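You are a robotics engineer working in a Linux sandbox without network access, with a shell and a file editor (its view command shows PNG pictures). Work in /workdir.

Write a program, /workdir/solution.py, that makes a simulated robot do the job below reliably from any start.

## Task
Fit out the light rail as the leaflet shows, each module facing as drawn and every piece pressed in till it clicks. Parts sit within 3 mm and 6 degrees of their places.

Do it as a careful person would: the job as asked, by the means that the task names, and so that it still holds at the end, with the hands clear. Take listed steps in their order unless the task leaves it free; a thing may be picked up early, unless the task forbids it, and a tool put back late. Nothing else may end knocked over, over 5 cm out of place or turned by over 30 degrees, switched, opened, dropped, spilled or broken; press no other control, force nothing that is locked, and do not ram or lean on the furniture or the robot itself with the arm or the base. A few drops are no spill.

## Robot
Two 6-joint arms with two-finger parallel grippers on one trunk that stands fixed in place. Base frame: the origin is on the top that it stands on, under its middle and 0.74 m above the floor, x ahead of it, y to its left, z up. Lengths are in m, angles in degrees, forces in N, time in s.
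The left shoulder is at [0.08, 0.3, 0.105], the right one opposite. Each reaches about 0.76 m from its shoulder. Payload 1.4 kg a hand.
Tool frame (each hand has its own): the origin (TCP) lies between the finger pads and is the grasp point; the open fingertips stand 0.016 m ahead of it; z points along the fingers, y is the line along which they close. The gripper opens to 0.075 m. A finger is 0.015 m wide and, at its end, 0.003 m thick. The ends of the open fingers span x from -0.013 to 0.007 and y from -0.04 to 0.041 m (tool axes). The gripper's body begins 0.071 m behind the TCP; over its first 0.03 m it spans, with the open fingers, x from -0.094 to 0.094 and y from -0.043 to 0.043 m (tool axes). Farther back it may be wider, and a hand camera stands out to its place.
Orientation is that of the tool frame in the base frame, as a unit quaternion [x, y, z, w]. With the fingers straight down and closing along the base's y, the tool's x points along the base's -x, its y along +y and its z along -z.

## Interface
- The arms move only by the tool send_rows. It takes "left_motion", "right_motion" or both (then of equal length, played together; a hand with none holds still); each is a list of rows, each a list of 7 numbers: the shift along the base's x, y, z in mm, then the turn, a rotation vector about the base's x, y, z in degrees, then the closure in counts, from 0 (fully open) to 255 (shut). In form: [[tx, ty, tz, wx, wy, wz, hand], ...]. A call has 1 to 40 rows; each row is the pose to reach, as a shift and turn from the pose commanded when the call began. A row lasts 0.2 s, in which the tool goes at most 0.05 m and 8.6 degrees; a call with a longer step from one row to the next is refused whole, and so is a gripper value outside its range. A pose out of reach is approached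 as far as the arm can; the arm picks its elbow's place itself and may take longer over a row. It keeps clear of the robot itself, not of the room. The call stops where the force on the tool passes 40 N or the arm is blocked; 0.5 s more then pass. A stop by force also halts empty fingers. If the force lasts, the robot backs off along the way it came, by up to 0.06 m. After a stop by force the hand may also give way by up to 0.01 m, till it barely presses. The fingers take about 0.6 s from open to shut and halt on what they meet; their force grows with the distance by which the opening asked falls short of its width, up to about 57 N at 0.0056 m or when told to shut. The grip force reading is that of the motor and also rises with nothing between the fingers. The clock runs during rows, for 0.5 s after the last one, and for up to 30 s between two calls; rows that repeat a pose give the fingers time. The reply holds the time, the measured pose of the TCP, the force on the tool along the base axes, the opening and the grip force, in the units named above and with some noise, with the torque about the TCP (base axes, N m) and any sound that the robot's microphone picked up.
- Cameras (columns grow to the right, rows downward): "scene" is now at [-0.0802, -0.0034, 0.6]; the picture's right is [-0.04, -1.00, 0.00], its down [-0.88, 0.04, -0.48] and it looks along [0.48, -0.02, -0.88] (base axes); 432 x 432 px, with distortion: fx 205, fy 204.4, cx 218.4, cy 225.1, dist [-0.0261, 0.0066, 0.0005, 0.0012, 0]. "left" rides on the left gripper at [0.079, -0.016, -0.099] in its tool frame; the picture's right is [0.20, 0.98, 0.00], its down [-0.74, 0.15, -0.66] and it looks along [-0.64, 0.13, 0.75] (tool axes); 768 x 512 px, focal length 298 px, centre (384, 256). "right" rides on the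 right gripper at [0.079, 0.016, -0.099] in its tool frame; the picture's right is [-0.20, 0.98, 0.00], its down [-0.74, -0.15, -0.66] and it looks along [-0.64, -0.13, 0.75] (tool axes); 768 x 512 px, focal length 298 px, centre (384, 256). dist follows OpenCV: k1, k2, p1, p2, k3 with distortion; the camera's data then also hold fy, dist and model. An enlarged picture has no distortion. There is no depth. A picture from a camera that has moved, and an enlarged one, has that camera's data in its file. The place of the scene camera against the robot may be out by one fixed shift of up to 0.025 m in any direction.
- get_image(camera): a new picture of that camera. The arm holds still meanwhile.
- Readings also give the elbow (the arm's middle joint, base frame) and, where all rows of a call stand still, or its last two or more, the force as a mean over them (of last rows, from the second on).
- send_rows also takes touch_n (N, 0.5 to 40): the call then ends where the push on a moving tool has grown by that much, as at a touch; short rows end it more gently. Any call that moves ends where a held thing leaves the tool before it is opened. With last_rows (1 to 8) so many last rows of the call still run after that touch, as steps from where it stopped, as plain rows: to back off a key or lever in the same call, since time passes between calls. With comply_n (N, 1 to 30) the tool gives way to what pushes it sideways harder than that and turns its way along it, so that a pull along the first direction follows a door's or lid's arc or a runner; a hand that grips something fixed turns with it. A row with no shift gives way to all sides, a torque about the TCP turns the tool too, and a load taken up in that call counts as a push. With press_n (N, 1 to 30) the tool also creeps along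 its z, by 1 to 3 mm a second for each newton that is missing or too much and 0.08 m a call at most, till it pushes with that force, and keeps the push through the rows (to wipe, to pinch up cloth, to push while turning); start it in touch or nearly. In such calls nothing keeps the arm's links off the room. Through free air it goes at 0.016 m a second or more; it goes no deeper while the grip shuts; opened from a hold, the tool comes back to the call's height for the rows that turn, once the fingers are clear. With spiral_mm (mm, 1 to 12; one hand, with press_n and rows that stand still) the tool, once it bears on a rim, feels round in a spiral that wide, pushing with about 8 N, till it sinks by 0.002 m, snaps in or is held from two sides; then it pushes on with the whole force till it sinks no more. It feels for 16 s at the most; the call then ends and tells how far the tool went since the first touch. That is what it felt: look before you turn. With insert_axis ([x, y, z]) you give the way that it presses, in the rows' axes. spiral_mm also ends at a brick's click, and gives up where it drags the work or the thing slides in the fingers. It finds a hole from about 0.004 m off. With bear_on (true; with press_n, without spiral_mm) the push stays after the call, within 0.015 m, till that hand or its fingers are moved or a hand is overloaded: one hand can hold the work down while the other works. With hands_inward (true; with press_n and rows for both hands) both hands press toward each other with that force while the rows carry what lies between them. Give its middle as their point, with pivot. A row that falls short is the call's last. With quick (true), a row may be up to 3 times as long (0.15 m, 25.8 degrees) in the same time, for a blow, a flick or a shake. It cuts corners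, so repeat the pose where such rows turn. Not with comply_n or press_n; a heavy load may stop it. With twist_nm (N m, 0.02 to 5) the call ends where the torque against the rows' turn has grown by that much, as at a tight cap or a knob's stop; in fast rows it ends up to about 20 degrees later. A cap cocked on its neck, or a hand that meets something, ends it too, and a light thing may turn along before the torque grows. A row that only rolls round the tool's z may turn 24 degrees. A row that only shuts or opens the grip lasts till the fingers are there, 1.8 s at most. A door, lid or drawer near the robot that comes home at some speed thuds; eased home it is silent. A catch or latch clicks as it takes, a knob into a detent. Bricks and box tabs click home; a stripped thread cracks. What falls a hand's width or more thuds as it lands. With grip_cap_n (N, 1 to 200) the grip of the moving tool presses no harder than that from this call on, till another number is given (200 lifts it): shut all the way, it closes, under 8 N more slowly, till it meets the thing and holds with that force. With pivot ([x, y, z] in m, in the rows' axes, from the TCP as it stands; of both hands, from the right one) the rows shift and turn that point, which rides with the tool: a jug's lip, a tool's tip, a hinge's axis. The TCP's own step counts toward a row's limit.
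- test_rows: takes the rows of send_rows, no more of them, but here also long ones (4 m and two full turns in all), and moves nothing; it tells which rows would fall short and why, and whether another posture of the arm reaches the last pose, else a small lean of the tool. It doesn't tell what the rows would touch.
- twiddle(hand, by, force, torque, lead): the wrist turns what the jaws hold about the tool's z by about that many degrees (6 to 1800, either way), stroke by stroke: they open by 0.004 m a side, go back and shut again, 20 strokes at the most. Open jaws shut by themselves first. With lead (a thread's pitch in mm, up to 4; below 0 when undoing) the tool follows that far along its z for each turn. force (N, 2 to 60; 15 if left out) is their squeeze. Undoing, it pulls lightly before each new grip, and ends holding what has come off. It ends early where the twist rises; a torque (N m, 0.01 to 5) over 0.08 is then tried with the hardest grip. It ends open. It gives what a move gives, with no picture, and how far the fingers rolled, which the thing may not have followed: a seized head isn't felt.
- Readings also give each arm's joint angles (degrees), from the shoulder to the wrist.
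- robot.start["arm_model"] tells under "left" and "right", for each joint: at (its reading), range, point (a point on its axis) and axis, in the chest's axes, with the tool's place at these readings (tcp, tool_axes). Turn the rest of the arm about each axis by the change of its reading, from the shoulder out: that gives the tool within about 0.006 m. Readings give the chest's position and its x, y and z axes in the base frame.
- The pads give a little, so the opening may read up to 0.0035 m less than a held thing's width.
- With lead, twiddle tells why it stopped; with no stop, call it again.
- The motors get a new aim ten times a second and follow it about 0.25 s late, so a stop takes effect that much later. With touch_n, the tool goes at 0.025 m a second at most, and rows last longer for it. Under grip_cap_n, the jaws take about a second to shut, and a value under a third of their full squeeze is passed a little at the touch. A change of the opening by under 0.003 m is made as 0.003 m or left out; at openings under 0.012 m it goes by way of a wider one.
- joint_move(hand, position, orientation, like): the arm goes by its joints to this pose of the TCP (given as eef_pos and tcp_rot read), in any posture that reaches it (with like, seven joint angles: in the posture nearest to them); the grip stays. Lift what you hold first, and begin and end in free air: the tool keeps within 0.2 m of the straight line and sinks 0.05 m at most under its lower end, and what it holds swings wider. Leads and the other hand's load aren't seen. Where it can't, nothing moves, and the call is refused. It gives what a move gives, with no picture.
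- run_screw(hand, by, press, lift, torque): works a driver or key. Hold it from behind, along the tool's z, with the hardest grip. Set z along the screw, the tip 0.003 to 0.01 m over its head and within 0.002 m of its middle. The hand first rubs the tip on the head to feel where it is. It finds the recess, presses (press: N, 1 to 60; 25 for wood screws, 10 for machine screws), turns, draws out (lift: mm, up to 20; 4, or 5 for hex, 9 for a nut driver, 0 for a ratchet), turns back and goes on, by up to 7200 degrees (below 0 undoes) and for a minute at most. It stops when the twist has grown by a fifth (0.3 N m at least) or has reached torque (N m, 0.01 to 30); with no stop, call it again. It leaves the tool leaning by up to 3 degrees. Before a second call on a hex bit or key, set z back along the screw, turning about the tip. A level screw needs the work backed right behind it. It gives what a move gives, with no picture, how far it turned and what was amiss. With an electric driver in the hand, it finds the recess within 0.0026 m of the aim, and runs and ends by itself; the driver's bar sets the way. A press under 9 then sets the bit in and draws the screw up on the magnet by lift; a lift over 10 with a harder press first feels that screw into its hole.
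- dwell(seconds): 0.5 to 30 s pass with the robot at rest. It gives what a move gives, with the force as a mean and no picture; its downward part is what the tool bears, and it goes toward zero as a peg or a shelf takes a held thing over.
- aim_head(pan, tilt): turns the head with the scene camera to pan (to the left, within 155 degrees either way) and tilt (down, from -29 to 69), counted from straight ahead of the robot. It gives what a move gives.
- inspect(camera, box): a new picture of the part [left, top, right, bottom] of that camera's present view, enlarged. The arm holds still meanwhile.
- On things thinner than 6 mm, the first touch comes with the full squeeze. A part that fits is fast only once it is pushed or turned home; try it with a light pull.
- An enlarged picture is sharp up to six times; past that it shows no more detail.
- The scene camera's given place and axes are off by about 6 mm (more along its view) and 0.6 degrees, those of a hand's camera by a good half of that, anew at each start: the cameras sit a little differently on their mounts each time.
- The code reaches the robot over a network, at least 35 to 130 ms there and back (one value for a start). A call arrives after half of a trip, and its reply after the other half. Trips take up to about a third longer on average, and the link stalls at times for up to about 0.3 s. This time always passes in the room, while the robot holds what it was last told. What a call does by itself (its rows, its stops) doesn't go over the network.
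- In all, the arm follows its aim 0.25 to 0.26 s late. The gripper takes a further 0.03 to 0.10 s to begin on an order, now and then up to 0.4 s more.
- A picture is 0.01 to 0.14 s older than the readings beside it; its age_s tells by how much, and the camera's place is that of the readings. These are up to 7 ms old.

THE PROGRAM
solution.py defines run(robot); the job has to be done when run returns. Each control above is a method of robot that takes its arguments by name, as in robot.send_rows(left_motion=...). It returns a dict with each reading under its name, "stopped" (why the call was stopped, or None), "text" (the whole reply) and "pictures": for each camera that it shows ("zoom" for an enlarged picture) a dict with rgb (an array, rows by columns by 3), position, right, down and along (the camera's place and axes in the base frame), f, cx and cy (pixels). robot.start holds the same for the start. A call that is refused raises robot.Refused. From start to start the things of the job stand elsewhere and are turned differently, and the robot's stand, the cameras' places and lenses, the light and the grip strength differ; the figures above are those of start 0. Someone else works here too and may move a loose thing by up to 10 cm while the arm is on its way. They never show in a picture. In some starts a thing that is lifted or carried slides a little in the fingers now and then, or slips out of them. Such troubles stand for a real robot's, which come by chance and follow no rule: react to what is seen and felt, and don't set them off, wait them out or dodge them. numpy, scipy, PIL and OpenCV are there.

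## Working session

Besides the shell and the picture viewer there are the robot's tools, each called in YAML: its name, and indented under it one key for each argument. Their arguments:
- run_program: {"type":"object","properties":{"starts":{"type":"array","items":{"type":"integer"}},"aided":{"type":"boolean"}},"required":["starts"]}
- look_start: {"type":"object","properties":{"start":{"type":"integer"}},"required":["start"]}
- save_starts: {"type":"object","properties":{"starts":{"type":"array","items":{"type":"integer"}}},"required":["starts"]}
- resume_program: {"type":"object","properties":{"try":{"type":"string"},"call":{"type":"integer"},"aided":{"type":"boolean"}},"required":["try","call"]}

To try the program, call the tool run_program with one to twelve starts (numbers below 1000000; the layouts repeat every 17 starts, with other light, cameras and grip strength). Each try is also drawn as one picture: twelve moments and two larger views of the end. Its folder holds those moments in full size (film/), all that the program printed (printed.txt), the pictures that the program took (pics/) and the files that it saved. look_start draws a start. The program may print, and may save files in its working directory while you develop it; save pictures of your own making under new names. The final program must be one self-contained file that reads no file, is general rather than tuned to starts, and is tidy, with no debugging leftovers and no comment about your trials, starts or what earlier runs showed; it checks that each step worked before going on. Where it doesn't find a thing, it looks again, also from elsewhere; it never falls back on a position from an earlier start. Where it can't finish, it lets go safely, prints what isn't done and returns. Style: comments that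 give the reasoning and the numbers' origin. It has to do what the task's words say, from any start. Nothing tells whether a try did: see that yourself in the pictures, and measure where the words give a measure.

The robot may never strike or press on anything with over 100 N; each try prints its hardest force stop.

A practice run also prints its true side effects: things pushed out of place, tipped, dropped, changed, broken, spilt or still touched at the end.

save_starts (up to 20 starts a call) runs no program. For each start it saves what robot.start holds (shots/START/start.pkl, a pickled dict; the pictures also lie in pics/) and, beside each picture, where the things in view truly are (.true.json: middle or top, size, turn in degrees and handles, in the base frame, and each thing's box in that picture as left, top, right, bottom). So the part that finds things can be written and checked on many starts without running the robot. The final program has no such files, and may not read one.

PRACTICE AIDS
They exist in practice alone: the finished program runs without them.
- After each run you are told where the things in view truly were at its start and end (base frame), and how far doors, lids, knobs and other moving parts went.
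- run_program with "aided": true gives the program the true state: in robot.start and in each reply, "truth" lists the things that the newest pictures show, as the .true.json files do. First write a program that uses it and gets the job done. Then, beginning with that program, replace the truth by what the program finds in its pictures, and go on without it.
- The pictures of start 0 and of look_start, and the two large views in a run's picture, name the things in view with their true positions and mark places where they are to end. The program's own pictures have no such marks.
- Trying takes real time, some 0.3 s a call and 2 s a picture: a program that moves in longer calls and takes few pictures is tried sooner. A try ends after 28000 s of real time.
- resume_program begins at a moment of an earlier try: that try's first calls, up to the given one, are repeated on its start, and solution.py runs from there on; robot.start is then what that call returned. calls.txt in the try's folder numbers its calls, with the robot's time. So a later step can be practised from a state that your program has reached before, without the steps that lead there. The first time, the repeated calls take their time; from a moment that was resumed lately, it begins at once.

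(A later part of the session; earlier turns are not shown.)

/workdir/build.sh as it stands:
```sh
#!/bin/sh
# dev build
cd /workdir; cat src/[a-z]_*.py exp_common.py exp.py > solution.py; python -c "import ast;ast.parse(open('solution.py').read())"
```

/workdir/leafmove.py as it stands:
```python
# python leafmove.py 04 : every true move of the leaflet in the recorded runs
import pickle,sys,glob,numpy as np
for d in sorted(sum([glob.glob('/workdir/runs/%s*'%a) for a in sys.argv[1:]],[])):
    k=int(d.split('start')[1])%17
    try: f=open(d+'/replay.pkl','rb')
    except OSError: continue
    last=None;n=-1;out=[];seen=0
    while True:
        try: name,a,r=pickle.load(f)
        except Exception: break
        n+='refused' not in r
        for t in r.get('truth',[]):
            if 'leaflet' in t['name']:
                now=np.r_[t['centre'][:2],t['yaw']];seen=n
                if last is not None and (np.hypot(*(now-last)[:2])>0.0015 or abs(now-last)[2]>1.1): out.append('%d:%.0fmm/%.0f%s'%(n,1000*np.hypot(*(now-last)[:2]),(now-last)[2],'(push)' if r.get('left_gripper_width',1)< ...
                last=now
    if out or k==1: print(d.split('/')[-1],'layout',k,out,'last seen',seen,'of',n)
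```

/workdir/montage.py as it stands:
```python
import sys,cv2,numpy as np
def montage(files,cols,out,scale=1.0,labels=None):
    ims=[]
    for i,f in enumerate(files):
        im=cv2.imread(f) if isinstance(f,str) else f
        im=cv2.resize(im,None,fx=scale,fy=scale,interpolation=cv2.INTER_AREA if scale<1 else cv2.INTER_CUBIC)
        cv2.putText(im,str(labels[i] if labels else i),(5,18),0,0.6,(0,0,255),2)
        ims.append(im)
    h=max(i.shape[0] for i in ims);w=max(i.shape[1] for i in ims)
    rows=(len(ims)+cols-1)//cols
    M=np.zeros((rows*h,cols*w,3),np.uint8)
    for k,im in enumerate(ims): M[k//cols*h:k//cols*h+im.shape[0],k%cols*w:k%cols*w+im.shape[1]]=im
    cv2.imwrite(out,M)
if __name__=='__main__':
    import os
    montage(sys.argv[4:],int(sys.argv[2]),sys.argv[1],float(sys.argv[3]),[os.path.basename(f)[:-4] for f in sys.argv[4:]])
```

```bash
cd /workdir && export OMP_NUM_THREADS=1; python leafmove.py 04; sed -n 2095,2372p solution.py
```

```text
041_start86 layout 1 ['75:28mm/-7(push)'] last seen 614 of 614
043_start120 layout 1 ['74:2mm/-1', '76:3mm/0', '78:4mm/0'] last seen 494 of 494
046_start137 layout 1 ['76:27mm/-7(push)'] last seen 548 of 548
047_start154 layout 1 ['73:25mm/-7(push)'] last seen 508 of 508
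048_start151 layout 15 ['131:8mm/-1', '133:31mm/0', '140:3mm/0', '163:22mm/5', '170:15mm/3'] last seen 542 of 560
048_start171 layout 1 ['75:20mm/-2'] last seen 617 of 617
                    if not self.sight(close, part, cover=variance(3, 3)):
                        part.spot = None


# ------------------------------------------------------------------ the job

ATTEMPTS = 30                 # carries and setbacks for one part; a cap needs up to four carries


class Job:
    """The steps of the work. Each checks its result and raises a Setback if that is amiss."""

    def __init__(self, world):
        self.world = world
        self.pushes_left = 2      # of the leaflet: its middle then ends within 4 cm and 18 degrees

    def persist(self, step, done, attempts):
        """Repeats a step till its aim is reached, and tells whether it is."""
        for _ in range(attempts):
            if done():
                break
            try:
                step()
            except (Setback, ValueError) as setback:        # the latter from a fit with nothing to go by
                print(f"Setback: {setback}")
                self.recover()
        return done()

    def fit(self, part):
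        return self.persist(lambda: self.advance(part), lambda: part.in_rail is not None, ATTEMPTS)

    def finish(self):
        """Lays down what is still in a hand, and takes both arms clear of everything."""
        world = self.world

        def lay_down():
            move = self.aside(world.held())
            self.attempt(self.put_down, move, move.goal)

        if not self.persist(lay_down, lambda: not world.held(), 5):
            print(f"The {world.held().name} is still in a hand: there was no safe place to let go of it.")
        for arm in world.arms if world.bench is not None else []:
            self.persist(lambda: world.park(arm), lambda: arm.is_parked, 3)

    def advance(self, part):
        """One carry: of the part, of one that is in its way, or of what is still in a hand."""
        world = self.world
        held = world.held()
        if not held:
            # Any part that has gone astray may lie in the way, so each gets one search at once.
            for lost in world.missing():
                if lost is part or not lost.sought:
                    world.refind(lost)
            move = self.choose(part)
            self.attempt(self.take, move, move.part.spot.T)
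            held = move.part
        move = (held is part and Planner(world, held).plan()) or self.aside(held)
        self.attempt(self.insert if move.seats else self.put_down, move, move.goal)

    @staticmethod
    def attempt(step, move, where):
        """A step stays on the part's list, so that the next plan is another one, if it fails or if it
        only serves to get a look at the part."""
        move.part.failures.append((move.arm.side, where @ move.grasp))
        step(move)
        if move.part.way_known:
            move.part.failures.pop()

    def choose(self, part):
        """The next move for a part; or for a loose one, if there is no way without moving that."""
        world = self.world
        if not part.way_known:
            part.way_known = world.find_ribs(part) if part.is_cap else world.find_display(part)
        move = Planner(world, part).plan()
        if move:
            return move
        seat = (world.rail.spot.T @ part.seat())[:3, 3]
        loose = [other for other in world.parts if other.spot and other is not part]
        loose.sort(key=lambda other: min(norm(other.spot.T[:3, 3] - at) for at in (seat, part.spot.T[:3, 3])))
        for others in ([*loose[:1]], loose[1:2], loose[:2], loose[:3]):
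            if others and Planner(world, part, *others).plan():
                return self.aside(others[0])
        if self.pushes_left and Planner(world, part, world.leaflet, *loose[:3]).plan():
            self.push_leaflet()
            return self.choose(part)
        world.lose(part)            # it may have been seen wrongly
        raise Setback("no grasp leads to its seat")

    def push_leaflet(self):
        """With shut fingers, low on the board, pushes back the end that is nearest to an arm. Such a
        stand turns about a point 0.1 m beyond its middle, here by 9 degrees for 45 mm at the fingers."""
        world, leaflet, before = self.world, self.world.leaflet, self.world.leaflet.spot.T
        arm, end = min(itertools.product(world.arms, (-1, 1)),
                       key=lambda pair: norm(apply(before, pair[1] * BOARD_HALF * X) - pair[0].foot[:3, 3]))
        after = before @ shift(-0.1 * end) @ pose(turn(2, 9 * end)) @ shift(0.1 * end)
        turns = np.array([turn(0, lean) @ turn(2, roll) @ DOWN for lean in (0, 15, 30) for roll in range(0, 360, 30)])
        touching = pose(turns, BOARD_FOOT + 0.13 * leaflet.up + 0.18 * end * X) @ shift(z=-TIP)
        starts = before @ shift(y=-0.035) @ touching
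        q, last = inverse(arm.foot, starts), inverse(arm.foot, after @ touching)
        k = np.flatnonzero(np.minimum(arm.slack(q), arm.slack(last)) > 5)
        spare = Room(world, arm).clearance(q[k], 0) if len(k) else np.zeros(1)
        if spare.max() < 0.005:
            raise Setback("the leaflet is in the way and can't be reached")
        k = k[np.argmax(spare)]
        arm.grip(0)
        world.go(arm, q[k])
        self.pushes_left -= 1
        leaflet.spot = Spot(world.estimate, after, 10, 3)
        arm.glide(after @ touching[k], mm=4, learn=False)
        arm.withdraw(starts[k])
        world.sight(world.look(arm), leaflet, frame=Leaflet.board)
        world.park(arm)
        world.sight(world.masked(world.head.look_at(after[:3, 3], 0.25)), leaflet, frame=Leaflet.board)

    def aside(self, part):
        move = Planner(self.world, part).aside()
        if not move:
            raise Setback(f"the {part.name} can't be moved aside")
        return move

    def take(self, move):
        """Comes to the part in three stages, with a look at each, shuts the fingers and lifts it."""
        world, arm, part, planned = self.world, move.arm, move.part, move.part.spot.T

        def target():
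            """The looks correct its place by a few millimetres. If it has been moved, the grasp may
            have no room there, and it may be moving yet."""
            if norm(gap(planned, part.spot.T)[:3]) > 0.012:
                raise Setback(f"the {part.name} has been moved")
            return part.spot.T @ move.grasp

        arm.grip(move.opening)
        world.go(arm, arm.solve(hover(target())))
        world.estimate.loosen(part.spot.index, spread(1, 1)[part.spot.free])
        picture = world.look(arm)
        world.confirm(picture, part)
        world.confirm_around(picture, part.spot.T[:3, 3], part)
        if arm.slack(inverse(arm.foot, target())) < 0:
            raise Setback("seen from close by, that grasp is out of reach")
        arm.glide((target() + hover(target())) / 2)
        world.confirm(world.look(arm), part)
        arm.glide(target())
        for tolerance in (0.0013, 0.0015, 0.002, 0.0025, 0.003, 0.003):
            world.sight(world.look(arm), part)
            miss = (arm.tool - target())[:3, 3]
            # A stretched arm is less exact, and its slanted fingers have more of the part to hold.
            if norm(miss * [0.6, 0.6, 1]) < tolerance + 0.002 * ramp(arm.q[2], 60, 30):
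                break
            arm.poise(target())
        else:
            raise Setback("the fingers don't get round it")
        arm.grip(0)
        # The pads give, so the opening reads a little less than the width.
        if not -0.004 < arm.opening - move.width < 0.002:
            arm.grip(move.opening)
            raise Setback("the fingers didn't close on it")
        part.spot = Hold(arm, part)
        arm.withdraw(hover(arm.tool))
        self.check_hold(arm, part)

    def check_hold(self, arm, part):
        """Sees how the part sits in the fingers, and gives the picture. Where its edges are hidden, the
        fingers' opening still tells that it is there."""
        picture = self.world.look(arm)
        if part.spot.empty or self.world.sight(picture, part) is False:
            raise Setback("it isn't seen in the fingers")
        return picture

    def put_down(self, move):
        """Lowers the part till the bench bears it, lets go and looks how it has come to lie."""
        world, arm, part = self.world, move.arm, move.part
        world.go(arm, arm.solve(hover(move.goal @ move.grasp)))
        picture = world.look(arm)
        world.sight(picture, part)
        world.confirm_around(picture, move.goal[:3, 3])
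        goal = move.goal @ inv(part.spot.in_tool())
        arm.glide(shift(z=0.006) @ goal)
        # The bench's height is known to some 3 mm; so much too low presses with 3 N at the most.
        arm.glide(shift(z=-0.003) @ goal, mm=3, learn=False)
        left = arm.tool[2, 3] - goal[2, 3]
        if left > 0.002:
            arm.glide(shift(z=-0.003 - min(left, 0.006)) @ goal, mm=3, learn=False)
        arm.relax()
        T = part.laid_flat(part.spot.T)
        arm.grip(move.opening)
        part.spot = Spot(world.estimate, T, 4, 4)
        arm.withdraw(hover(arm.tool))
        world.confirm(world.look(arm), part)

    def insert(self, move):
        """Brings the part into its slot, presses it till it snaps in, and lets go."""
        world, arm, part = self.world, move.arm, move.part
        seat = inv(world.rail.spot.T) @ move.goal
        world.go(arm, arm.solve(self.above(part, seat, HOVER)))
        picture = self.check_hold(arm, part)
        if not world.sight(picture, world.rail, frame=part.seat()):
            raise Setback("the rail isn't seen")
        world.confirm_around(picture, move.goal[:3, 3])
        for _ in range(3):
            arm.glide(self.above(part, seat, 0.036))
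            if norm(self.miss(part, seat)[:2]) < 0.002:
                break
        world.link.clicked = False
        self.enter(part, seat)
        # The catches give at 12 to 25 N. The force grows slowly, to 32 N at the most, so that the
        # part snaps in with no more than it needs. The jolt of that may stop the arm.
        with contextlib.suppress(Setback):
            for _ in range(7):
                if not world.link.clicked:
                    arm.push(part.spot.in_tool()[:3, 3], 4)
        arm.relax()
        if not world.link.clicked:
            raise Setback("it didn't snap in")
        arm.grip(move.width + SEAT_SPARE)
        part.spot, part.in_rail = None, seat
        arm.withdraw(hover(arm.tool, True))

    def enter(self, part, seat):
        """Lines the part up just over the walls, which are 9 mm high, and sets it on its slot's
        catches. From 1.5 mm off along the rail it would stand on a divider instead, so if the arm
        strays on the way down, the part is lifted again and aimed a little to the other side."""
        arm, aim = part.spot.arm, seat
        for allowed in (0.001, 0.0011, 0.0012, 0.0013):
            arm.glide(self.above(part, aim, 0.013))
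            for tolerance in np.linspace(0.0007, 0.0013, 7):
                arm.poise(self.above(part, aim, 0.0115))
                off = self.miss(part, aim)
                if max(abs(off[:2]) + part.half[1::-1] * abs(off[5])) < tolerance:       # at its corners
                    break
            arm.sink(self.above(part, aim, 0.0035))
            arm.push(part.spot.in_tool()[:3, 3], 4)
            off = self.miss(part, seat)
            if self.world.link.clicked or (off[2] < 0.0078 and abs(off[0]) < allowed):
                return
            arm.relax()
            aim = seat @ shift(np.clip(gap(seat, aim)[0] - 0.4 * off[0], -0.002, 0.002))
        raise Setback("it didn't enter its slot")

    def above(self, part, seat, height):
        """The tool's pose with which a held part is so high over a pose in the rail."""
        return shift(z=height) @ self.world.rail.spot.T @ seat @ inv(part.spot.in_tool())

    def miss(self, part, seat):
        """Looks how far a held part is from a pose in the rail. Close by, little of the rail may show."""
        self.world.sight(self.check_hold(part.spot.arm, part), self.world.rail, frame=part.seat())
        off = gap(self.world.rail.spot.T @ seat, part.spot.T)
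        if part.spot.doubtful:
            raise Setback("it has slid in the fingers")
        return off

    def recover(self):
        """Notes what has left the fingers, and brings each hand clear of the things."""
        part = self.world.held()
        if part and part.spot.empty:
            self.world.lose(part)
        elif part:
            part.spot.upset = True
        for arm in self.world.arms:
            if arm.tool[2, 3] < 0.065:
                with contextlib.suppress(Setback):
                    arm.relax()
                    arm.withdraw(hover(arm.tool, True))


def run(robot):
    world = World(robot)
    job = Job(world)
    if job.persist(world.survey, lambda: world.surveyed, 3):
        for part in world.parts:
            if not job.fit(part):           # the later parts mustn't go in before it
                break
    job.finish()
    left = [part.name for part in world.parts if part.in_rail is None]
    print("Not fitted: " + ", ".join(left) + "." if left else "All eight parts have snapped into the rail.")
```

```bash
cd /workdir && cat src/h_room.py; cat chk.py; cat lg.sh; cat exp.py
```

```text
# ------------------------------------------------------------------ keeping clear

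def box_distance(P, T, half):
    beyond = abs(apply(inv(T), P)) - half
    return norm(np.maximum(beyond, 0)) + np.minimum(beyond.max(-1), 0)


def ball_distance(some, others):
    P, Q = some[..., :3], np.swapaxes(others[..., :3], -1, -2)
    squares = (P ** 2).sum(-1)[..., None] - 2 * P @ Q + (Q ** 2).sum(-2)[..., None, :]
    return (np.sqrt(abs(squares)) - others[..., None, :, 3]).min(-1, initial=1)


def padded_hand(side, opening):
    """With a margin: 1.5 mm for the fingers, 4 mm for the bulk, whose place is less well known."""
    fingers, bulk = hand_balls(side, opening)
    return np.vstack([bulk + [0, 0, 0, 0.004], fingers + [0, 0, 0, 0.0015]])


class Room:
    """All that one arm has to keep clear of while the other is parked, but for some things."""

    def __init__(self, world, arm, *but):
        self.arm, self.foot, self.bench = arm, arm.foot, world.bench
        self.feet = [each.foot for each in world.arms]
        self.boxes = world.boxes(*but) + [(T, FOOT_PLATE) for T in self.feet]
        other = world.other(arm)
        self.balls = np.vstack([TRUNK_BALLS + [0, 0, 0, 0.005],
                                other.balls(other.parked, FULL_OPENING) + [0, 0, 0, 0.015]])

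    def clearance(self, q, opening, load=None, bench=True):
        """Metres to spare in each posture of a stack. A load is given as balls in the tool's frame."""
        frames, hand = arm_frames(self.foot, q), padded_hand(self.arm.side, opening)
        hand = placed(frames[-1], hand if load is None else np.vstack([hand, load]))
        links = [placed(T, some + [0, 0, 0, 0.002]) for T, some in zip(frames, LINK_BALLS)]
        body = np.concatenate([hand, *links], 1)
        points = body[..., :3].reshape(-1, 3)
        near = points[:, 2] + (0 if bench else 1)
        for T, half in self.boxes:
            k = norm(points - T[:3, 3]) < norm(half) + 0.09
            near[k] = np.minimum(near[k], box_distance(points[k], T, half))
        others = self.balls[(abs(self.balls[:, :3] - np.clip(self.balls[:, :3], points.min(0), points.max(0)))
                             < 0.12).all(1)]
        near = np.minimum(near.reshape(body.shape[:2]), ball_distance(body, others))
        foot = np.broadcast_to(placed(self.foot, FOOT_BALLS), (len(q), 3, 4))
        own = np.min([ball_distance(hand, np.concatenate([links[0][:, ::2], foot], 1)),
                      *(box_distance(hand[..., :3], T, FOOT_GUARD) for T in self.feet)], 0) - hand[..., 3]
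        return np.minimum((near - body[..., 3]).min(1), own.min(1))

    def blinded(self, T):
        """For each tool pose of a stack, whether something is between the camera and the fingers."""
        P = apply(T, line(self.arm.mount[:3, 3], (0, 0, 0), 10))
        return np.any([box_distance(P, *box).min(1) < 0 for box in self.boxes], 0)

    def route(self, start, goal, opening, load=None):
        """Corners of a way in joint space, or None. Either end may first draw up toward the parked
        posture. The way should be short and keep 30 mm clear, since a moving arm cuts corners;
        a load should stay over the bench."""
        def drawn_up(q):
            return q + np.outer([0, 0.15, 0.3, 0.6, 1], [0, 1, 1, 1, 1, 0] * (PARKED - q))

        def leg(a, b):
            q = np.linspace(a, b, 2 + int(abs(b - a).max() / 2.5))
            spare = self.clearance(q, opening, load)
            risk = 10 * ramp(spare, 0.03, 0) ** 2
            if load is not None:
                risk += 10 * (1 - np.nan_to_num(on_grid(self.bench, forward(self.foot, q)[:, :3, 3])))
            return abs(b - a).max() * (1 + risk.mean()) if spare.min() > least else np.inf

        least = min(0.004, self.clearance(np.array([start, goal]), opening, load).min() - 0.002)
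        firsts, lasts = drawn_up(start), drawn_up(goal)
        draw = np.random.default_rng(0)
        for _ in range(6):
            firsts = [(cost, q) for q in firsts if (cost := leg(start, q)) < np.inf][:8]
            lasts = [(cost, q) for q in lasts if (cost := leg(q, goal)) < np.inf][:8]
            ways = [(a + b + leg(p, q), [p, q, goal]) for a, p in firsts for b, q in lasts]
            cost, corners = min(ways, key=lambda way: way[0], default=(np.inf, None))
            if cost < np.inf:
                return corners
            # Round the trunk or the leaflet, other corners are needed.
            firsts, lasts = (np.clip(drawn_up(q)[1] + [25, 15, 15, 20, 15, 25] * draw.normal(size=(30, 6)),
                                     LOWEST + 5, HIGHEST - 5) for q in (start, goal))
        return None
# python chk.py 044 ... : checks the last true poses in aided runs against the ideal row
import pickle,sys,glob,numpy as np
ORDER=['feed','green','red','white','yellow','purple']
for d in sorted(sum([glob.glob('/workdir/runs/%s*'%a) for a in sys.argv[1:]],[])):
    f=open(d+'/replay.pkl','rb');last={};caps=[];F=0;snaps=0;other=set()
    while True:
        try: name,a,r=pickle.load(f)
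        except EOFError: break
        for t in r.get('truth',[]):
            if t['name'].startswith('end'): caps.append(t)
            else: last[t['name'].split()[0]]=t
        for l in r.get('text','').split('\n'):
            if 'heard' in l:
                if 'snap' in l: snaps+=1
                else: other.add(l[:40])
    P=np.array([last[k]['centre'] for k in ORDER]);mid=P[:,:2].mean(0);u=P[5,:2]-P[0,:2];u/=np.linalg.norm(u);yaw=np.degrees(np.arctan2(u[1],u[0]))
    worst=[0,0]
    def note(t,x,z,mod):
        e=np.linalg.norm(np.r_[mid+x*u,z]-t['centre'])*1000;a=abs((t['yaw']-yaw+mod/2)%mod-mod/2)
        worst[0]=max(worst[0],e);worst[1]=max(worst[1],a,t.get('tilt',0))
    for i,k in enumerate(ORDER): note(last[k],(i-2.5)*0.062,0.0205 if i==0 else 0.024,360)
    for x in (-0.199,0.199):
        near=[t for t in caps if np.linalg.norm(mid+x*u-t['centre'][:2])<0.02]
        note(near[-1],x,0.023,180) if near else worst.__setitem__(0,99)
    print(d[-12:],'ok ' if worst[0]<2.5 and worst[1]<4 and snaps==8 else 'BAD','mm %.1f deg %.0f snaps'%tuple(worst),snaps,other or '')
#!/bin/sh
# lg.sh RUN_START [from-pattern] : condensed log
sed -e 's/np.float64//g' -e 's/array//g' runs/$1/log.txt | grep -E "^(DROP|examine|fallen|==|  @|  unseen [^r]|Setback|PLAN|HELD|ways|push|RESYNC)" | sed -n "/${2:-.}/,\$p" | cut -c1-${3:-170}
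import sys,types,os
def tilt(T): return round(np.degrees(np.arccos(-T[2,2].clip(-1,1)))*-np.sign(T[2,0]))
def checkpoint(w,tag):
    m=sys.modules.setdefault('sol',types.ModuleType('sol'))
    for k,v in list(globals().items()):
        if isinstance(v,type) and v.__module__ in (World.__module__,'sol'): v.__module__='sol';setattr(m,k,v)
    if w is None: return
    r=w.link.robot;w.link.robot=None
    if type(r.robot).__name__!='Fake': pickle.dump(w,open('ck_%d.pkl'%r.n,'wb'))
    w.link.robot=r;print('== %s call %d clock %.0f real %.0f'%(tag,r.n,w.link.readings['clock'],time.time()-T0))
def overlay(w,picture,k=1):
    im=cv2.resize(np.ascontiguousarray(picture.rgb[...,::-1].clip(0,255).astype(np.uint8)),None,fx=k,fy=k,interpolation=cv2.INTER_CUBIC)
    for t in (*w.parts,w.rail,w.leaflet):
        if t.spot:
            e=visible_edges(t,t.spot.T,picture,w.boxes(t,*w.rail.fitted() if t is w.rail else ()))
            if len(e['at']):
                for u in picture.pixels(apply(t.spot.T,e['at'])): cv2.circle(im,tuple(((u+.5)*k-.5).round().astype(int).tolist()),1,(0,255,0) if t is w.rail else (255,0,255),-1)
    return im
_sight=World.sight
def _s(self,picture,thing,**o):
    r=_sight(self,picture,thing,**o)
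    if not r and thing is not self.leaflet:
        print('  unseen',thing.name,CALLS[0])
        if type(self.link.robot.robot).__name__!='Fake': cv2.imwrite('fail_%d_%s.jpg'%(CALLS[0],thing.name.split()[0]),overlay(self,picture,2))
    return r
World.sight=_s
def run(robot):
    global T0,OUT
    OUT=sys.stdout
    if type(robot).__name__!='Fake': sys.stdout=open('log.txt','w',buffering=1)
    T0=time.time();checkpoint(None,'')
    cfg=open('/workdir/resume.txt').read().split() if os.path.exists('/workdir/resume.txt') else []
    if cfg:
        w=pickle.load(open(cfg[0],'rb'));w.link.robot=Recorder(robot);w.link.robot.n=int(cfg[0].split('_')[-1][:-4])
    else:
        w=World(Recorder(robot))
        Job(w).persist(w.survey,lambda:w.surveyed,3);checkpoint(w,'survey')
    go_on(w)
def go_on(w):
    job=Job(w)
    for part in w.parts:
        if part.in_rail is None:
            ok=job.fit(part);checkpoint(w,part.name+' '+str(ok))
            if not ok: break
    job.finish()
    summary(w)
def summary(w):
    import collections
    sys.stdout=OUT
    print('DONE' if all(p.in_rail is not None for p in w.parts) else 'NOT DONE',dict(collections.Counter(SETBACKS)),'real',round(time.time()-T0))
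SETBACKS=[]
_i=Setback.__init__
def _init(s,m): _i(s,m);SETBACKS.append(m[:45]);print('  @call',CALLS[0])
Setback.__init__=_init
```

```bash
cd /workdir && ./build.sh && ls resume.txt 2>&1
```

```text
ls: cannot access 'resume.txt': No such file or directory
```

run_program:
  starts: [205,171,120,222,239,221,228,235]
  aided: true

```text
start 205: the program ran to its end; ended at 864 s after 550 calls; force stops 0; side effects: none; picture: runs/052_start205/film.png
truly, at the start (base frame, m): feed module middle [0.698, 0.454, 0.013], turned 132.0 degrees; green light module middle [0.65, 0.261, 0.016], turned 127.0 degrees; red light module middle [0.123, -0.017, 0.016], turned 100.0 degrees; white light module middle [0.35, 0.262, 0.016], turned 165.0 degrees; yellow light module middle [0.367, -0.14, 0.016], turned 67.0 degrees; purple light module middle [0.251, -0.243, 0.016], turned 64.0 degrees; end cap middle [0.155, 0.079, 0.011], turned 67.0 degrees; end cap middle [0.325, 0.157, 0.011], turned 96.0 degrees; light rail leaflet middle [0.301, 0.507, 0.133], turned 52.0 degrees
truly, at the end (base frame, m): feed module middle [0.36, 0.057, 0.021], turned 45.0 degrees; green light module middle [0.404, 0.1, 0.024], turned 45.0 degrees; red light module middle [0.448, 0.144, 0.024], turned 45.0 degrees; white light module middle [0.492, 0.188, 0.024], turned 45.0 degrees; yellow light module middle [0.536, 0.232, 0.024], turned 45.0 degrees; purple light module middle [0.58, 0.276, 0.024], turned 45.0 degrees; end cap middle [0.33, 0.026, 0.023], turned -135.0 degrees; end cap middle [0.611, 0.307, 0.023], turned 45.0 degrees; light rail leaflet middle [0.284, 0.527, 0.133], turned 45.0 degrees
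DONE {'the yellow module has been moved': 1} real 570

start 171: the program ran to its end; ended at 1771 s after 1138 calls; force stops 0; side effects: none; picture: runs/052_start171/film.png
truly, at the start (base frame, m): feed module middle [0.698, 0.454, 0.013], turned 132.0 degrees; green light module middle [0.65, 0.261, 0.016], turned 127.0 degrees; red light module middle [0.123, -0.017, 0.016], turned 100.0 degrees; white light module middle [0.35, 0.262, 0.016], turned 165.0 degrees; yellow light module middle [0.367, -0.14, 0.016], turned 67.0 degrees; purple light module middle [0.251, -0.243, 0.016], turned 64.0 degrees; end cap middle [0.155, 0.079, 0.011], turned 67.0 degrees; end cap middle [0.325, 0.157, 0.011], turned 96.0 degrees; light rail leaflet middle [0.301, 0.507, 0.133], turned 52.0 degrees
truly, at the end (base frame, m): 
NOT DONE {"the fingers didn't close on it": 1, "the feed module isn't where it was": 1, "it didn't snap in": 12, "it isn't seen in the fingers": 3, 'the right arm stopped: stopped in row 4 (righ': 1} real 1188

start 120: the program ran to its end; ended at 1018 s after 632 calls; force stops 1, the hardest at 40 N; side effects: none; picture: runs/052_start120/film.png
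truly, at the start (base frame, m): feed module middle [0.698, 0.454, 0.013], turned 132.0 degrees; green light module middle [0.65, 0.261, 0.016], turned 127.0 degrees; red light module middle [0.123, -0.017, 0.016], turned 100.0 degrees; white light module middle [0.35, 0.262, 0.016], turned 165.0 degrees; yellow light module middle [0.367, -0.14, 0.016], turned 67.0 degrees; purple light module middle [0.251, -0.243, 0.016], turned 64.0 degrees; end cap middle [0.155, 0.079, 0.011], turned 67.0 degrees; end cap middle [0.325, 0.157, 0.011], turned 96.0 degrees; light rail leaflet middle [0.301, 0.507, 0.133], turned 52.0 degrees
truly, at the end (base frame, m): feed module middle [0.361, 0.057, 0.021], turned 45.0 degrees; green light module middle [0.405, 0.101, 0.024], turned 45.0 degrees; red light module middle [0.448, 0.144, 0.024], turned 45.0 degrees; white light module middle [0.492, 0.188, 0.024], turned 45.0 degrees; yellow light module middle [0.536, 0.232, 0.024], turned 45.0 degrees; purple light module middle [0.58, 0.276, 0.024], turned 45.0 degrees; end cap middle [0.33, 0.026, 0.023], turned -135.0 degrees; end cap middle [0.611, 0.307, 0.023], turned -135.0 degrees; light rail leaflet middle [0.304, 0.516, 0.133], turned 51.0 degrees
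DONE {'the left arm stopped: stopped in row 6 (left ': 1, 'the left arm stopped: stopped in row 3 (left ': 1, 'it has slid in the fingers': 1, 'the left arm stopped: stopped in row 16 (left': 1, 'the right arm has no clear way': 6} real 736

start 222: the program ran to its end; ended at 759 s after 509 calls; force stops 0; side effects: none; picture: runs/052_start222/film.png
truly, at the start (base frame, m): feed module middle [0.698, 0.454, 0.013], turned 132.0 degrees; green light module middle [0.65, 0.261, 0.016], turned 127.0 degrees; red light module middle [0.123, -0.017, 0.016], turned 100.0 degrees; white light module middle [0.35, 0.262, 0.016], turned 165.0 degrees; yellow light module middle [0.367, -0.14, 0.016], turned 67.0 degrees; purple light module middle [0.251, -0.243, 0.016], turned 64.0 degrees; end cap middle [0.155, 0.079, 0.011], turned 67.0 degrees; end cap middle [0.325, 0.157, 0.011], turned 96.0 degrees; light rail leaflet middle [0.301, 0.507, 0.133], turned 52.0 degrees
truly, at the end (base frame, m): feed module middle [0.361, 0.057, 0.021], turned 45.0 degrees; green light module middle [0.405, 0.101, 0.024], turned 45.0 degrees; red light module middle [0.448, 0.144, 0.024], turned 45.0 degrees; white light module middle [0.492, 0.188, 0.024], turned 45.0 degrees; yellow light module middle [0.536, 0.232, 0.024], turned 45.0 degrees; purple light module middle [0.58, 0.276, 0.024], turned 45.0 degrees; end cap middle [0.611, 0.307, 0.023], turned -135.0 degrees; end cap middle [0.33, 0.026, 0.023], turned -135.0 degrees; light rail leaflet middle [0.282, 0.529, 0.133], turned 44.0 degrees
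DONE {'the feed module has been moved': 2} real 520

start 239: the program ran to its end; ended at 979 s after 602 calls; force stops 1, the hardest at 40 N; side effects: none; picture: runs/052_start239/film.png
truly, at the start (base frame, m): feed module middle [0.698, 0.454, 0.013], turned 132.0 degrees; green light module middle [0.65, 0.261, 0.016], turned 127.0 degrees; red light module middle [0.123, -0.017, 0.016], turned 100.0 degrees; white light module middle [0.35, 0.262, 0.016], turned 165.0 degrees; yellow light module middle [0.367, -0.14, 0.016], turned 67.0 degrees; purple light module middle [0.251, -0.243, 0.016], turned 64.0 degrees; end cap middle [0.155, 0.079, 0.011], turned 67.0 degrees; end cap middle [0.325, 0.157, 0.011], turned 96.0 degrees; light rail leaflet middle [0.301, 0.507, 0.133], turned 52.0 degrees
truly, at the end (base frame, m): feed module middle [0.36, 0.056, 0.021], turned 45.0 degrees; green light module middle [0.404, 0.1, 0.024], turned 45.0 degrees; red light module middle [0.448, 0.144, 0.024], turned 45.0 degrees; white light module middle [0.493, 0.188, 0.024], turned 45.0 degrees; yellow light module middle [0.536, 0.232, 0.024], turned 45.0 degrees; purple light module middle [0.58, 0.276, 0.024], turned 45.0 degrees; end cap middle [0.611, 0.307, 0.023], turned 45.0 degrees; end cap middle [0.33, 0.026, 0.023], turned -135.0 degrees; light rail leaflet middle [0.286, 0.525, 0.133], turned 46.0 degrees
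DONE {"the white module isn't where it was": 1, 'the left arm stopped: stopped in row 4 (left ': 1} real 639

start 221: the program ran to its end; ended at 812 s after 552 calls; force stops 0; side effects: none; picture: runs/052_start221/film.png
truly, at the start (base frame, m): feed module middle [0.735, 0.383, 0.013], turned 100.0 degrees; green light module middle [0.541, 0.495, 0.016], turned -39.0 degrees; red light module middle [0.315, -0.045, 0.016], turned 165.0 degrees; white light module middle [0.284, 0.225, 0.016], turned 48.0 degrees; yellow light module middle [0.115, 0.045, 0.016], turned 155.0 degrees; purple light module middle [0.163, -0.184, 0.016], turned -179.0 degrees; end cap middle [0.24, 0.146, 0.011], turned 100.0 degrees; end cap middle [0.163, 0.184, 0.011], turned 19.0 degrees; light rail leaflet middle [0.266, 0.544, 0.133], turned 36.0 degrees
truly, at the end (base frame, m): feed module middle [0.29, 0.127, 0.021], turned 45.0 degrees; green light module middle [0.333, 0.171, 0.024], turned 45.0 degrees; red light module middle [0.377, 0.215, 0.024], turned 45.0 degrees; white light module middle [0.421, 0.259, 0.024], turned 45.0 degrees; yellow light module middle [0.465, 0.302, 0.024], turned 45.0 degrees; purple light module middle [0.509, 0.347, 0.024], turned 45.0 degrees; end cap middle [0.54, 0.377, 0.023], turned -135.0 degrees; end cap middle [0.259, 0.096, 0.023], turned 45.0 degrees; light rail leaflet middle [0.266, 0.544, 0.133], turned 36.0 degrees
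DONE {'the left arm stopped: stopped in row 6 (left ': 2} real 571

start 228: the program ran to its end; ended at 759 s after 507 calls; force stops 1, the hardest at 40 N; side effects: none; picture: runs/052_start228/film.png
truly, at the start (base frame, m): feed module middle [0.377, 0.07, 0.013], turned -37.0 degrees; green light module middle [0.119, -0.053, 0.016], turned 170.0 degrees; red light module middle [0.082, -0.456, 0.016], turned -164.0 degrees; white light module middle [0.162, 0.126, 0.016], turned 167.0 degrees; yellow light module middle [0.233, -0.612, 0.016], turned 68.0 degrees; purple light module middle [0.002, -0.596, 0.016], turned 141.0 degrees; end cap middle [0.306, -0.291, 0.011], turned 109.0 degrees; end cap middle [0.402, -0.116, 0.011], turned 115.0 degrees
truly, at the end (base frame, m): feed module middle [0.215, -0.405, 0.021], turned 90.0 degrees; yellow light module middle [0.215, -0.157, 0.024], turned 90.0 degrees; purple light module middle [0.215, -0.095, 0.024], turned 90.0 degrees; end cap middle [0.215, -0.449, 0.023], turned 90.0 degrees; end cap middle [0.215, -0.051, 0.023], turned -89.0 degrees
DONE {'the right arm stopped: stopped in row 6 (righ': 1, 'the right arm stopped: stopped in row 23 (rig': 1, 'the right arm stopped: stopped in row 3 (righ': 1} real 530

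start 235: the program ran to its end; ended at 718 s after 439 calls; force stops 0; side effects: none; picture: runs/052_start235/film.png
truly, at the start (base frame, m): feed module middle [0.334, -0.127, 0.013], turned -106.0 degrees; green light module middle [0.107, 0.153, 0.016], turned 21.0 degrees; red light module middle [0.015, 0.655, 0.016], turned 158.0 degrees; white light module middle [0.354, 0.336, 0.016], turned 51.0 degrees; yellow light module middle [0.176, 0.465, 0.016], turned 17.0 degrees; purple light module middle [0.33, 0.528, 0.016], turned 150.0 degrees; end cap middle [0.341, 0.186, 0.011], turned -108.0 degrees; end cap middle [0.294, 0.05, 0.011], turned -156.0 degrees; light rail leaflet middle [0.552, 0.383, 0.133], turned -104.0 degrees
truly, at the end (base frame, m): feed module middle [0.235, 0.455, 0.021], turned -90.0 degrees; green light module middle [0.235, 0.393, 0.024], turned -90.0 degrees; red light module middle [0.235, 0.331, 0.024], turned -90.0 degrees; white light module middle [0.235, 0.269, 0.024], turned -90.0 degrees; yellow light module middle [0.235, 0.207, 0.024], turned -90.0 degrees; purple light module middle [0.235, 0.145, 0.024], turned -90.0 degrees; end cap middle [0.235, 0.101, 0.023], turned 90.0 degrees; light rail leaflet middle [0.552, 0.383, 0.133], turned -104.0 degrees
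DONE {'the yellow module has been moved': 1, "the yellow module isn't where it was": 1} real 495
```

```bash
cd /workdir && export OMP_NUM_THREADS=1; python chk.py 052 2>&1 | tail; python leafmove.py 052; ./lg.sh 052_start171 | head -120
```

```text
052_start120 ok  mm 0.6 deg 0 snaps 8 
052_start171 BAD mm 99.0 deg 180 snaps 6 
052_start205 ok  mm 1.1 deg 1 snaps 8 
052_start221 ok  mm 1.0 deg 0 snaps 8 
052_start222 ok  mm 0.6 deg 0 snaps 8 
052_start228 ok  mm 0.5 deg 1 snaps 8 
052_start235 ok  mm 0.5 deg 0 snaps 8 
052_start239 ok  mm 0.9 deg 1 snaps 8 
052_start120 layout 1 ['73:4mm/0', '75:3mm/0'] last seen 632 of 632
052_start171 layout 1 ['75:3mm/0', '77:4mm/0'] last seen 1134 of 1138
052_start205 layout 1 ['100:26mm/-7(push)'] last seen 550 of 550
052_start222 layout 1 ['78:29mm/-8(push)'] last seen 509 of 509
052_start239 layout 1 ['99:23mm/-6(push)'] last seen 602 of 602
== survey call 65 clock 110 real 87
ways [126  72  72  66] 0.68 0.28
PLAN feed module left False 8.2 tilt 52 44 elbow [ 56. 146.] spare [ 1. 29.]
HELD False 3.8 [250.   130.    15.44] 44
PLAN feed module left True 0.7 tilt 0 0 elbow [118.  90.] spare [25.  6.]
  unseen feed module 96
  unseen feed module 98
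  @call 100
Setback: the fingers didn't close on it
PLAN feed module right True 1.0 tilt 15 15 elbow [66. 66.] spare [42.  5.]
  unseen feed module 108
  @call 108
Setback: the feed module isn't where it was
examine feed module [0.27 0.13 0.01] [((1.0), 74, ([256.44, 130.01,  20.04]), 90), ((1.0), 74, ([255.92, 131.22,  21.07]), 90)]
fallen True [0.00 -0.04 0.00 | -0.26 -0.00 -1.32]
PLAN feed module left False 2.4 tilt 5 5 elbow [120. 119.] spare [68. 42.]
HELD False 2.2 [250. 130.  20.] 4
  unseen feed module 140
ways [62 -6 -6 62] -0.78 0.23
ways [30 58 58 82] 0.78 0.19
PLAN feed module left False 5.5 tilt 40 -34 elbow [151. 131.] spare [8. 5.]
HELD False 4.9 [250.  130.   17.6] -34
PLAN feed module left True 1.1 tilt 15 15 elbow [130.  89.] spare [47.  5.]
HELD True 1.1 [362.14  56.93  20.  ] 15
== feed module True call 195 clock 329 real 228
ways [110  60  60  10] 0.84 0.23
PLAN green module left False 4.8 tilt 50 50 elbow [ 49. 152.] spare [ 7. 26.]
  unseen green module 206
  unseen green module 210
  unseen green module 212
HELD False 3.8 [250.   190.    16.69] 42
PLAN green module left True 0.8 tilt 0 0 elbow [128.  88.] spare [47.  6.]
HELD True 0.8 [406.   101.29  20.  ] 0
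== green module True call 253 clock 412 real 287
ways [127  65  65  10] 0.92 0.18
PLAN red module left True 1.0 tilt 0 0 elbow [97. 84.] spare [28.  6.]
HELD True 0.9 [449.72 145.6   20.  ] 0
== red module True call 288 clock 455 real 320
ways [103  60  60  13] 1.0 0.19
PLAN white module left False 3.1 tilt 5 5 elbow [111. 126.] spare [51. 22.]
HELD False 3.1 [310. 250.  13.] 5
PLAN white module left True 1.1 tilt 15 15 elbow [126.  70.] spare [19.  5.]
HELD True 1.2 [493.12 190.06  20.  ] 15
== white module True call 338 clock 530 real 369
ways [136  74  74  16] 0.88 0.18
PLAN yellow module right False 3.3 tilt 5 5 elbow [ 96. 117.] spare [83. 44.]
HELD False 3.3 [190. -50.  13.] 5
PLAN yellow module left True 1.2 tilt 25 25 elbow [101.  68.] spare [23.  5.]
HELD True 1.1 [536.78 234.39  20.  ] 25
== yellow module True call 406 clock 633 real 436
ways [ 81  21  21 -34] 0.97 0.19
PLAN purple module right False 3.4 tilt 5 5 elbow [132. 118.] spare [61. 86.]
HELD False 3.4 [190. -50.  13.] 5
PLAN purple module left True 1.4 tilt 30 30 elbow [103.  58.] spare [17.  5.]
HELD True 1.3 [580.43 279.02  20.  ] 30
== purple module True call 459 clock 721 real 491
PLAN first end cap left False 4.5 tilt 45 -37 elbow [149. 131.] spare [50. 36.]
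HELD False 3.1 [310.   250.    16.65] -37
PLAN first end cap left True 0.3 tilt 0 0 elbow [121.  89.] spare [44. 10.]
HELD True 0.2 [331.9   27.19  22.5 ] 0
  @call 517
Setback: it didn't snap in
HELD False 2.5 [190.   70.   15.5] 0
PLAN first end cap right True 0.4 tilt 15 15 elbow [93. 82.] spare [28.  9.]
HELD True 0.4 [331.95  27.28  22.5 ] 15
  @call 560
Setback: it didn't snap in
HELD False 2.6 [190.   70.   15.5] 15
PLAN first end cap left True 0.6 tilt 0 0 elbow [123.  89.] spare [66.  8.]
HELD True 0.6 [331.92  27.25  22.5 ] 0
  @call 604
Setback: it didn't snap in
HELD False 3.1 [310.  250.   15.5] 0
PLAN first end cap left True 1.1 tilt 25 25 elbow [128.  88.] spare [47.  9.]
HELD True 0.9 [331.96  27.28  22.5 ] 25
  @call 646
Setback: it didn't snap in
HELD False 3.3 [190.   70.   15.5] 25
PLAN first end cap left True 1.1 tilt -25 -25 elbow [136.  86.] spare [67.  9.]
HELD True 0.9 [331.98  27.21  22.5 ] -25
  unseen first end cap 681
  @call 700
Setback: it didn't snap in
HELD False 3.3 [130.  -50.   15.5] -25
PLAN first end cap left True 1.1 tilt 25 25 elbow [105.  88.] spare [29.  9.]
HELD True 1.0 [331.96  27.33  22.5 ] 25
  @call 744
Setback: it didn't snap in
HELD False 4.2 [ 10.  130.   15.5] 25
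PLAN first end cap right True 2.0 tilt 20 20 elbow [80. 90.] spare [8. 9.]
HELD True 1.8 [332.02  27.36  22.5 ] 20
  unseen first end cap 782
  @call 782
Setback: it isn't seen in the fingers
HELD False 3.9 [ 130.  -110.    15.5] 20
PLAN first end cap left True 1.8 tilt -25 -25 elbow [95. 86.] spare [67.  7.]
HELD True 1.6 [331.96  27.31  22.5 ] -25
  unseen first end cap 804
  unseen first end cap 806
  unseen first end cap 809
  unseen first end cap 811
  unseen first end cap 813
  unseen first end cap 816
  @call 824
Setback: it didn't snap in
HELD False 4.3 [190.   70.   15.5] -25
PLAN first end cap left True 2.1 tilt 5 5 elbow [120.  89.] spare [57. 10.]
HELD True 2.2 [332.07  27.48  22.5 ] 5
  @call 868
Setback: it didn't snap in
HELD False 4.3 [130.   10.   15.5] 5
PLAN first end cap right True 2.3 tilt 35 35 elbow [136. 111.] spare [28.  9.]
HELD True 1.9 [332.03  27.44  22.5 ] 35
  @call 912
  @call 913
Setback: it didn't snap in
HELD False 4.8 [130.   10.   15.5] 35
PLAN first end cap left True 2.5 tilt 35 35 elbow [134.  86.] spare [25.  9.]
HELD True 2.2 [332.01  27.46  22.5 ] 35
  unseen first end cap 949
```

View /workdir/runs/052_start171/film.png

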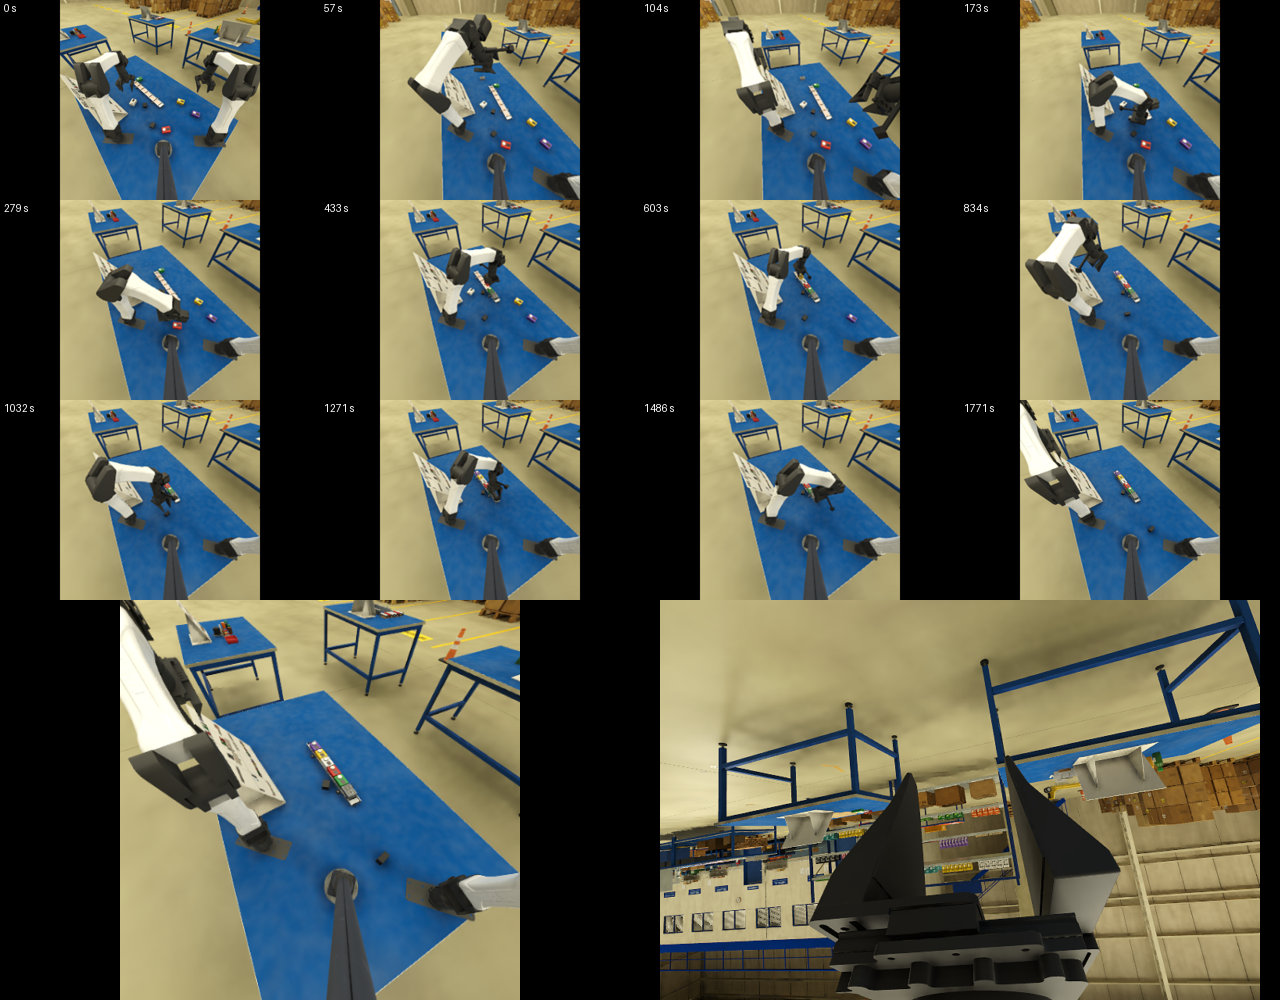

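```bash
cd /workdir && grep -n "== purple" runs/052_start171/log.txt; awk '/== purple/{f=1} f{print} /didn.t snap/{if(f)exit}' runs/052_start171/log.txt | sed -e 's/np.float64//g' -e 's/array//g' | cut -c1-190 | head -90; sed -n 459,520p runs/052_start171/calls.txt | tr '\n' ';'; cat ribv.py ribt.py
```

```text
222:== purple module True call 459 clock 721 real 491
== purple module True call 459 clock 721 real 491
ribs 5.39 1.21 0.9 0.4 0.18
PLAN first end cap left False 4.5 tilt 45 -37 elbow [149. 131.] spare [50. 36.]
take [-0.27  0.14  2.69]
take [-0.27  0.31  0.31]
grip 0.0389 53.1
HELD False 3.1 [310.   250.    16.65] -37
put 2.05258910737606 [1.40 0.66 1.96 | 0.00 0.00 0.00]
PLAN first end cap left True 0.3 tilt 0 0 elbow [121.  89.] spare [44. 10.]
take [ 0.73 -0.32  1.04]
grip 0.0389 53.1
HELD True 0.2 [331.9   27.19  22.5 ] 0
sight rail True 0.72 112 moved [2.26 0.56 1.00 | 0.20 0.82 0.44] sig [1.67 1.29 1.48 | 0.48 0.57 0.48]
sight rail False 0.7 109 moved [2.27 0.56 1.11 | 0.19 0.92 0.44] sig [9.03 8.89 8.86 | 2.01 1.28 1.67]
miss [1.63 0.64 37.38 | -0.13 0.25 -0.66]
sight rail False 0.79 137 moved [-1.66 0.32 -0.37 | 0.43 -0.20 -0.39] sig [8.83 8.56 8.84 | 2.01 1.27 1.67]
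miss [-0.87 0.03 11.36 | -0.12 -0.11 0.34]
sight rail True 0.79 131 moved [-0.36 0.08 -0.51 | 0.24 -0.18 -0.04] sig [1.31 0.98 1.06 | 0.43 0.49 0.41]
sight rail False 0.8 132 moved [-0.36 0.09 -0.63 | 0.34 -0.29 -0.07] sig [8.73 8.49 8.77 | 2.00 1.25 1.65]
miss [-0.72 0.99 11.15 | 0.21 -0.26 0.19]
sight rail True 0.8 132 moved [-0.17 -0.27 0.04 | 0.21 -0.13 -0.02] sig [1.23 0.92 0.98 | 0.41 0.46 0.39]
sight rail False 0.79 130 moved [-0.16 -0.27 0.05 | 0.25 -0.14 -0.03] sig [8.72 8.48 8.76 | 1.99 1.24 1.65]
miss [-0.75 0.05 10.76 | -0.02 -0.09 -0.07]
sight rail True 0.78 129 moved [-0.52 0.35 -0.64 | 0.23 0.18 0.01] sig [1.65 1.35 1.40 | 0.46 0.47 0.44]
sight rail False 0.79 129 moved [-0.52 0.35 -0.64 | 0.25 0.19 0.01] sig [8.73 8.46 8.81 | 2.01 1.24 1.66]
miss [-0.34 0.21 5.29 | -0.01 -0.33 -0.05]
entry [-0.34 0.21 5.29 | -0.01 -0.33 -0.05] [0.00 0.00 0.00 | 0.00 0.00 0.00]
press False [-1.2, 0.2, 10.5] [-0.42 -0.01 4.79 | -0.01 -0.33 -0.05]
press False [-0.9, -0.1, 13.4] [-0.21 -0.37 4.19 | -0.01 -0.33 -0.05]
press False [-0.3, -0.4, 17.6] [-0.30 -0.62 3.79 | -0.12 -0.28 -0.05]
press False [-0.8, 0.7, 21.1] [-0.18 -0.94 3.28 | -0.22 -0.24 -0.05]
press False [-1.4, 0.8, 23.0] [-0.39 -2.47 1.97 | -0.53 -0.10 0.10]
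press False [-0.5, -0.4, 27.5] [-0.82 -3.67 -2.36 | -1.26 -0.04 0.10]
press False [0.0, 0.0, 30.0] [0.02 -4.24 -3.06 | -1.26 -0.04 -0.05]
  @call 517
Setback: it didn't snap in
459 720.8 s dwell;460 725.2 s send_rows;461 725.4 s get_image;462 725.6 s inspect;463 728.2 s send_rows;464 733.6 s send_rows;465 735.9 s send_rows;466 736.1 s get_image;467 737.9 s send_rows;468 738.0 s get_image;469 739.7 s send_rows;470 739.9 s get_image;471 741.6 s send_rows;472 741.7 s get_image;473 743.6 s send_rows;474 745.4 s send_rows;475 745.5 s get_image;476 750.8 s send_rows;477 751.0 s get_image;478 753.1 s send_rows;479 754.9 s send_rows;480 756.6 s send_rows;481 757.6 s send_rows;482 758.8 s send_rows;483 760.7 s send_rows;484 760.8 s get_image;485 766.3 s send_rows;486 769.4 s send_rows;487 769.5 s get_image;488 771.2 s send_rows;489 771.4 s get_image;490 773.1 s send_rows;491 773.3 s get_image;492 774.6 s send_rows;493 776.4 s send_rows;494 776.6 s get_image;495 782.0 s send_rows;496 785.5 s send_rows;497 785.6 s get_image;498 787.5 s send_rows;499 787.7 s get_image;500 790.2 s send_rows;501 791.8 s send_rows;502 792.0 s get_image;503 794.4 s send_rows;504 794.5 s get_image;505 796.9 s send_rows;506 797.0 s get_image;507 799.9 s send_rows;508 801.4 s send_rows;509 801.5 s get_image;510 803.7 s send_rows;511 805.2 s send_rows;512 806.6 s send_rows;513 808.1 s send_rows;514 809.5 s send_rows;515 811.0 s send_rows;516 812.4 s send_rows;517 814.2 s send_rows;518 815.3 s send_rows;519 817.1 s send_rows;520 820.0 s send_rows;exec(open('/workdir/dev.py').read())
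fs=[]
for f in sys.argv[2:]:
    rgb,ff,c,C,T,ribbed=pickle.load(open(f,'rb'))
    im=(255*(rgb[...,::-1]/255.)**0.6).astype(np.uint8);cv2.putText(im,str(ribbed),(20,80),0,2,(0,255,0),3)
    cv2.imwrite('/tmp/r%d.png'%len(fs),im);fs.append('/tmp/r%d.png'%len(fs))
os.system('python montage.py v/%s.png 3 0.5 '%sys.argv[1]+' '.join(fs))
exec(open('/workdir/dev.py').read())
np.set_printoptions(precision=1,suppress=True,linewidth=200)
def ribs(p,T):
    x=np.arange(-90,91)*1e-4
    P=np.stack(np.broadcast_arrays(x[:,None],np.linspace(-0.011,0.011,88),CAP[2]),-1)
    face=sample(p.rgb,p.pixels(apply(T,P))).mean(-1)
    strips=face.reshape(len(x),4,-1).mean(-1).astype(np.float32)
    lines=abs(cv2.GaussianBlur(strips,(1,0),0,sigmaY=1.5)-cv2.GaussianBlur(strips,(1,0),0,sigmaY=8))
    peaks=cv2.dilate(lines,np.ones((7,1))).mean(1)
    comb=np.minimum(np.minimum(peaks[20:61],peaks[70:111]),peaks[120:161])
    return comb.max(),comb.argmax()-20,np.median(lines),face.mean(),(np.argsort(-np.where(lines[:,1]==cv2.dilate(lines,np.ones((25,1)))[:,1],lines[:,1],0))[:3]-90)
for f in sorted(sys.argv[1:]):
    rgb,ff,c,C,T,ribbed=pickle.load(open(f,'rb'))
    p=Picture.__new__(Picture);p.rgb=rgb.astype(np.float32);p.f=ff;p.centre=c;p.T=C
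    r=ribs(p,T);print(f[9:],ribbed,'%.2f %d noise %.2f mean %.0f'%r[:4],r[4],'ratio %.1f'%(r[0]/r[2]),'view',(unit(apply(inv(T),p.eye)-CAP*Z)*10).round())
```

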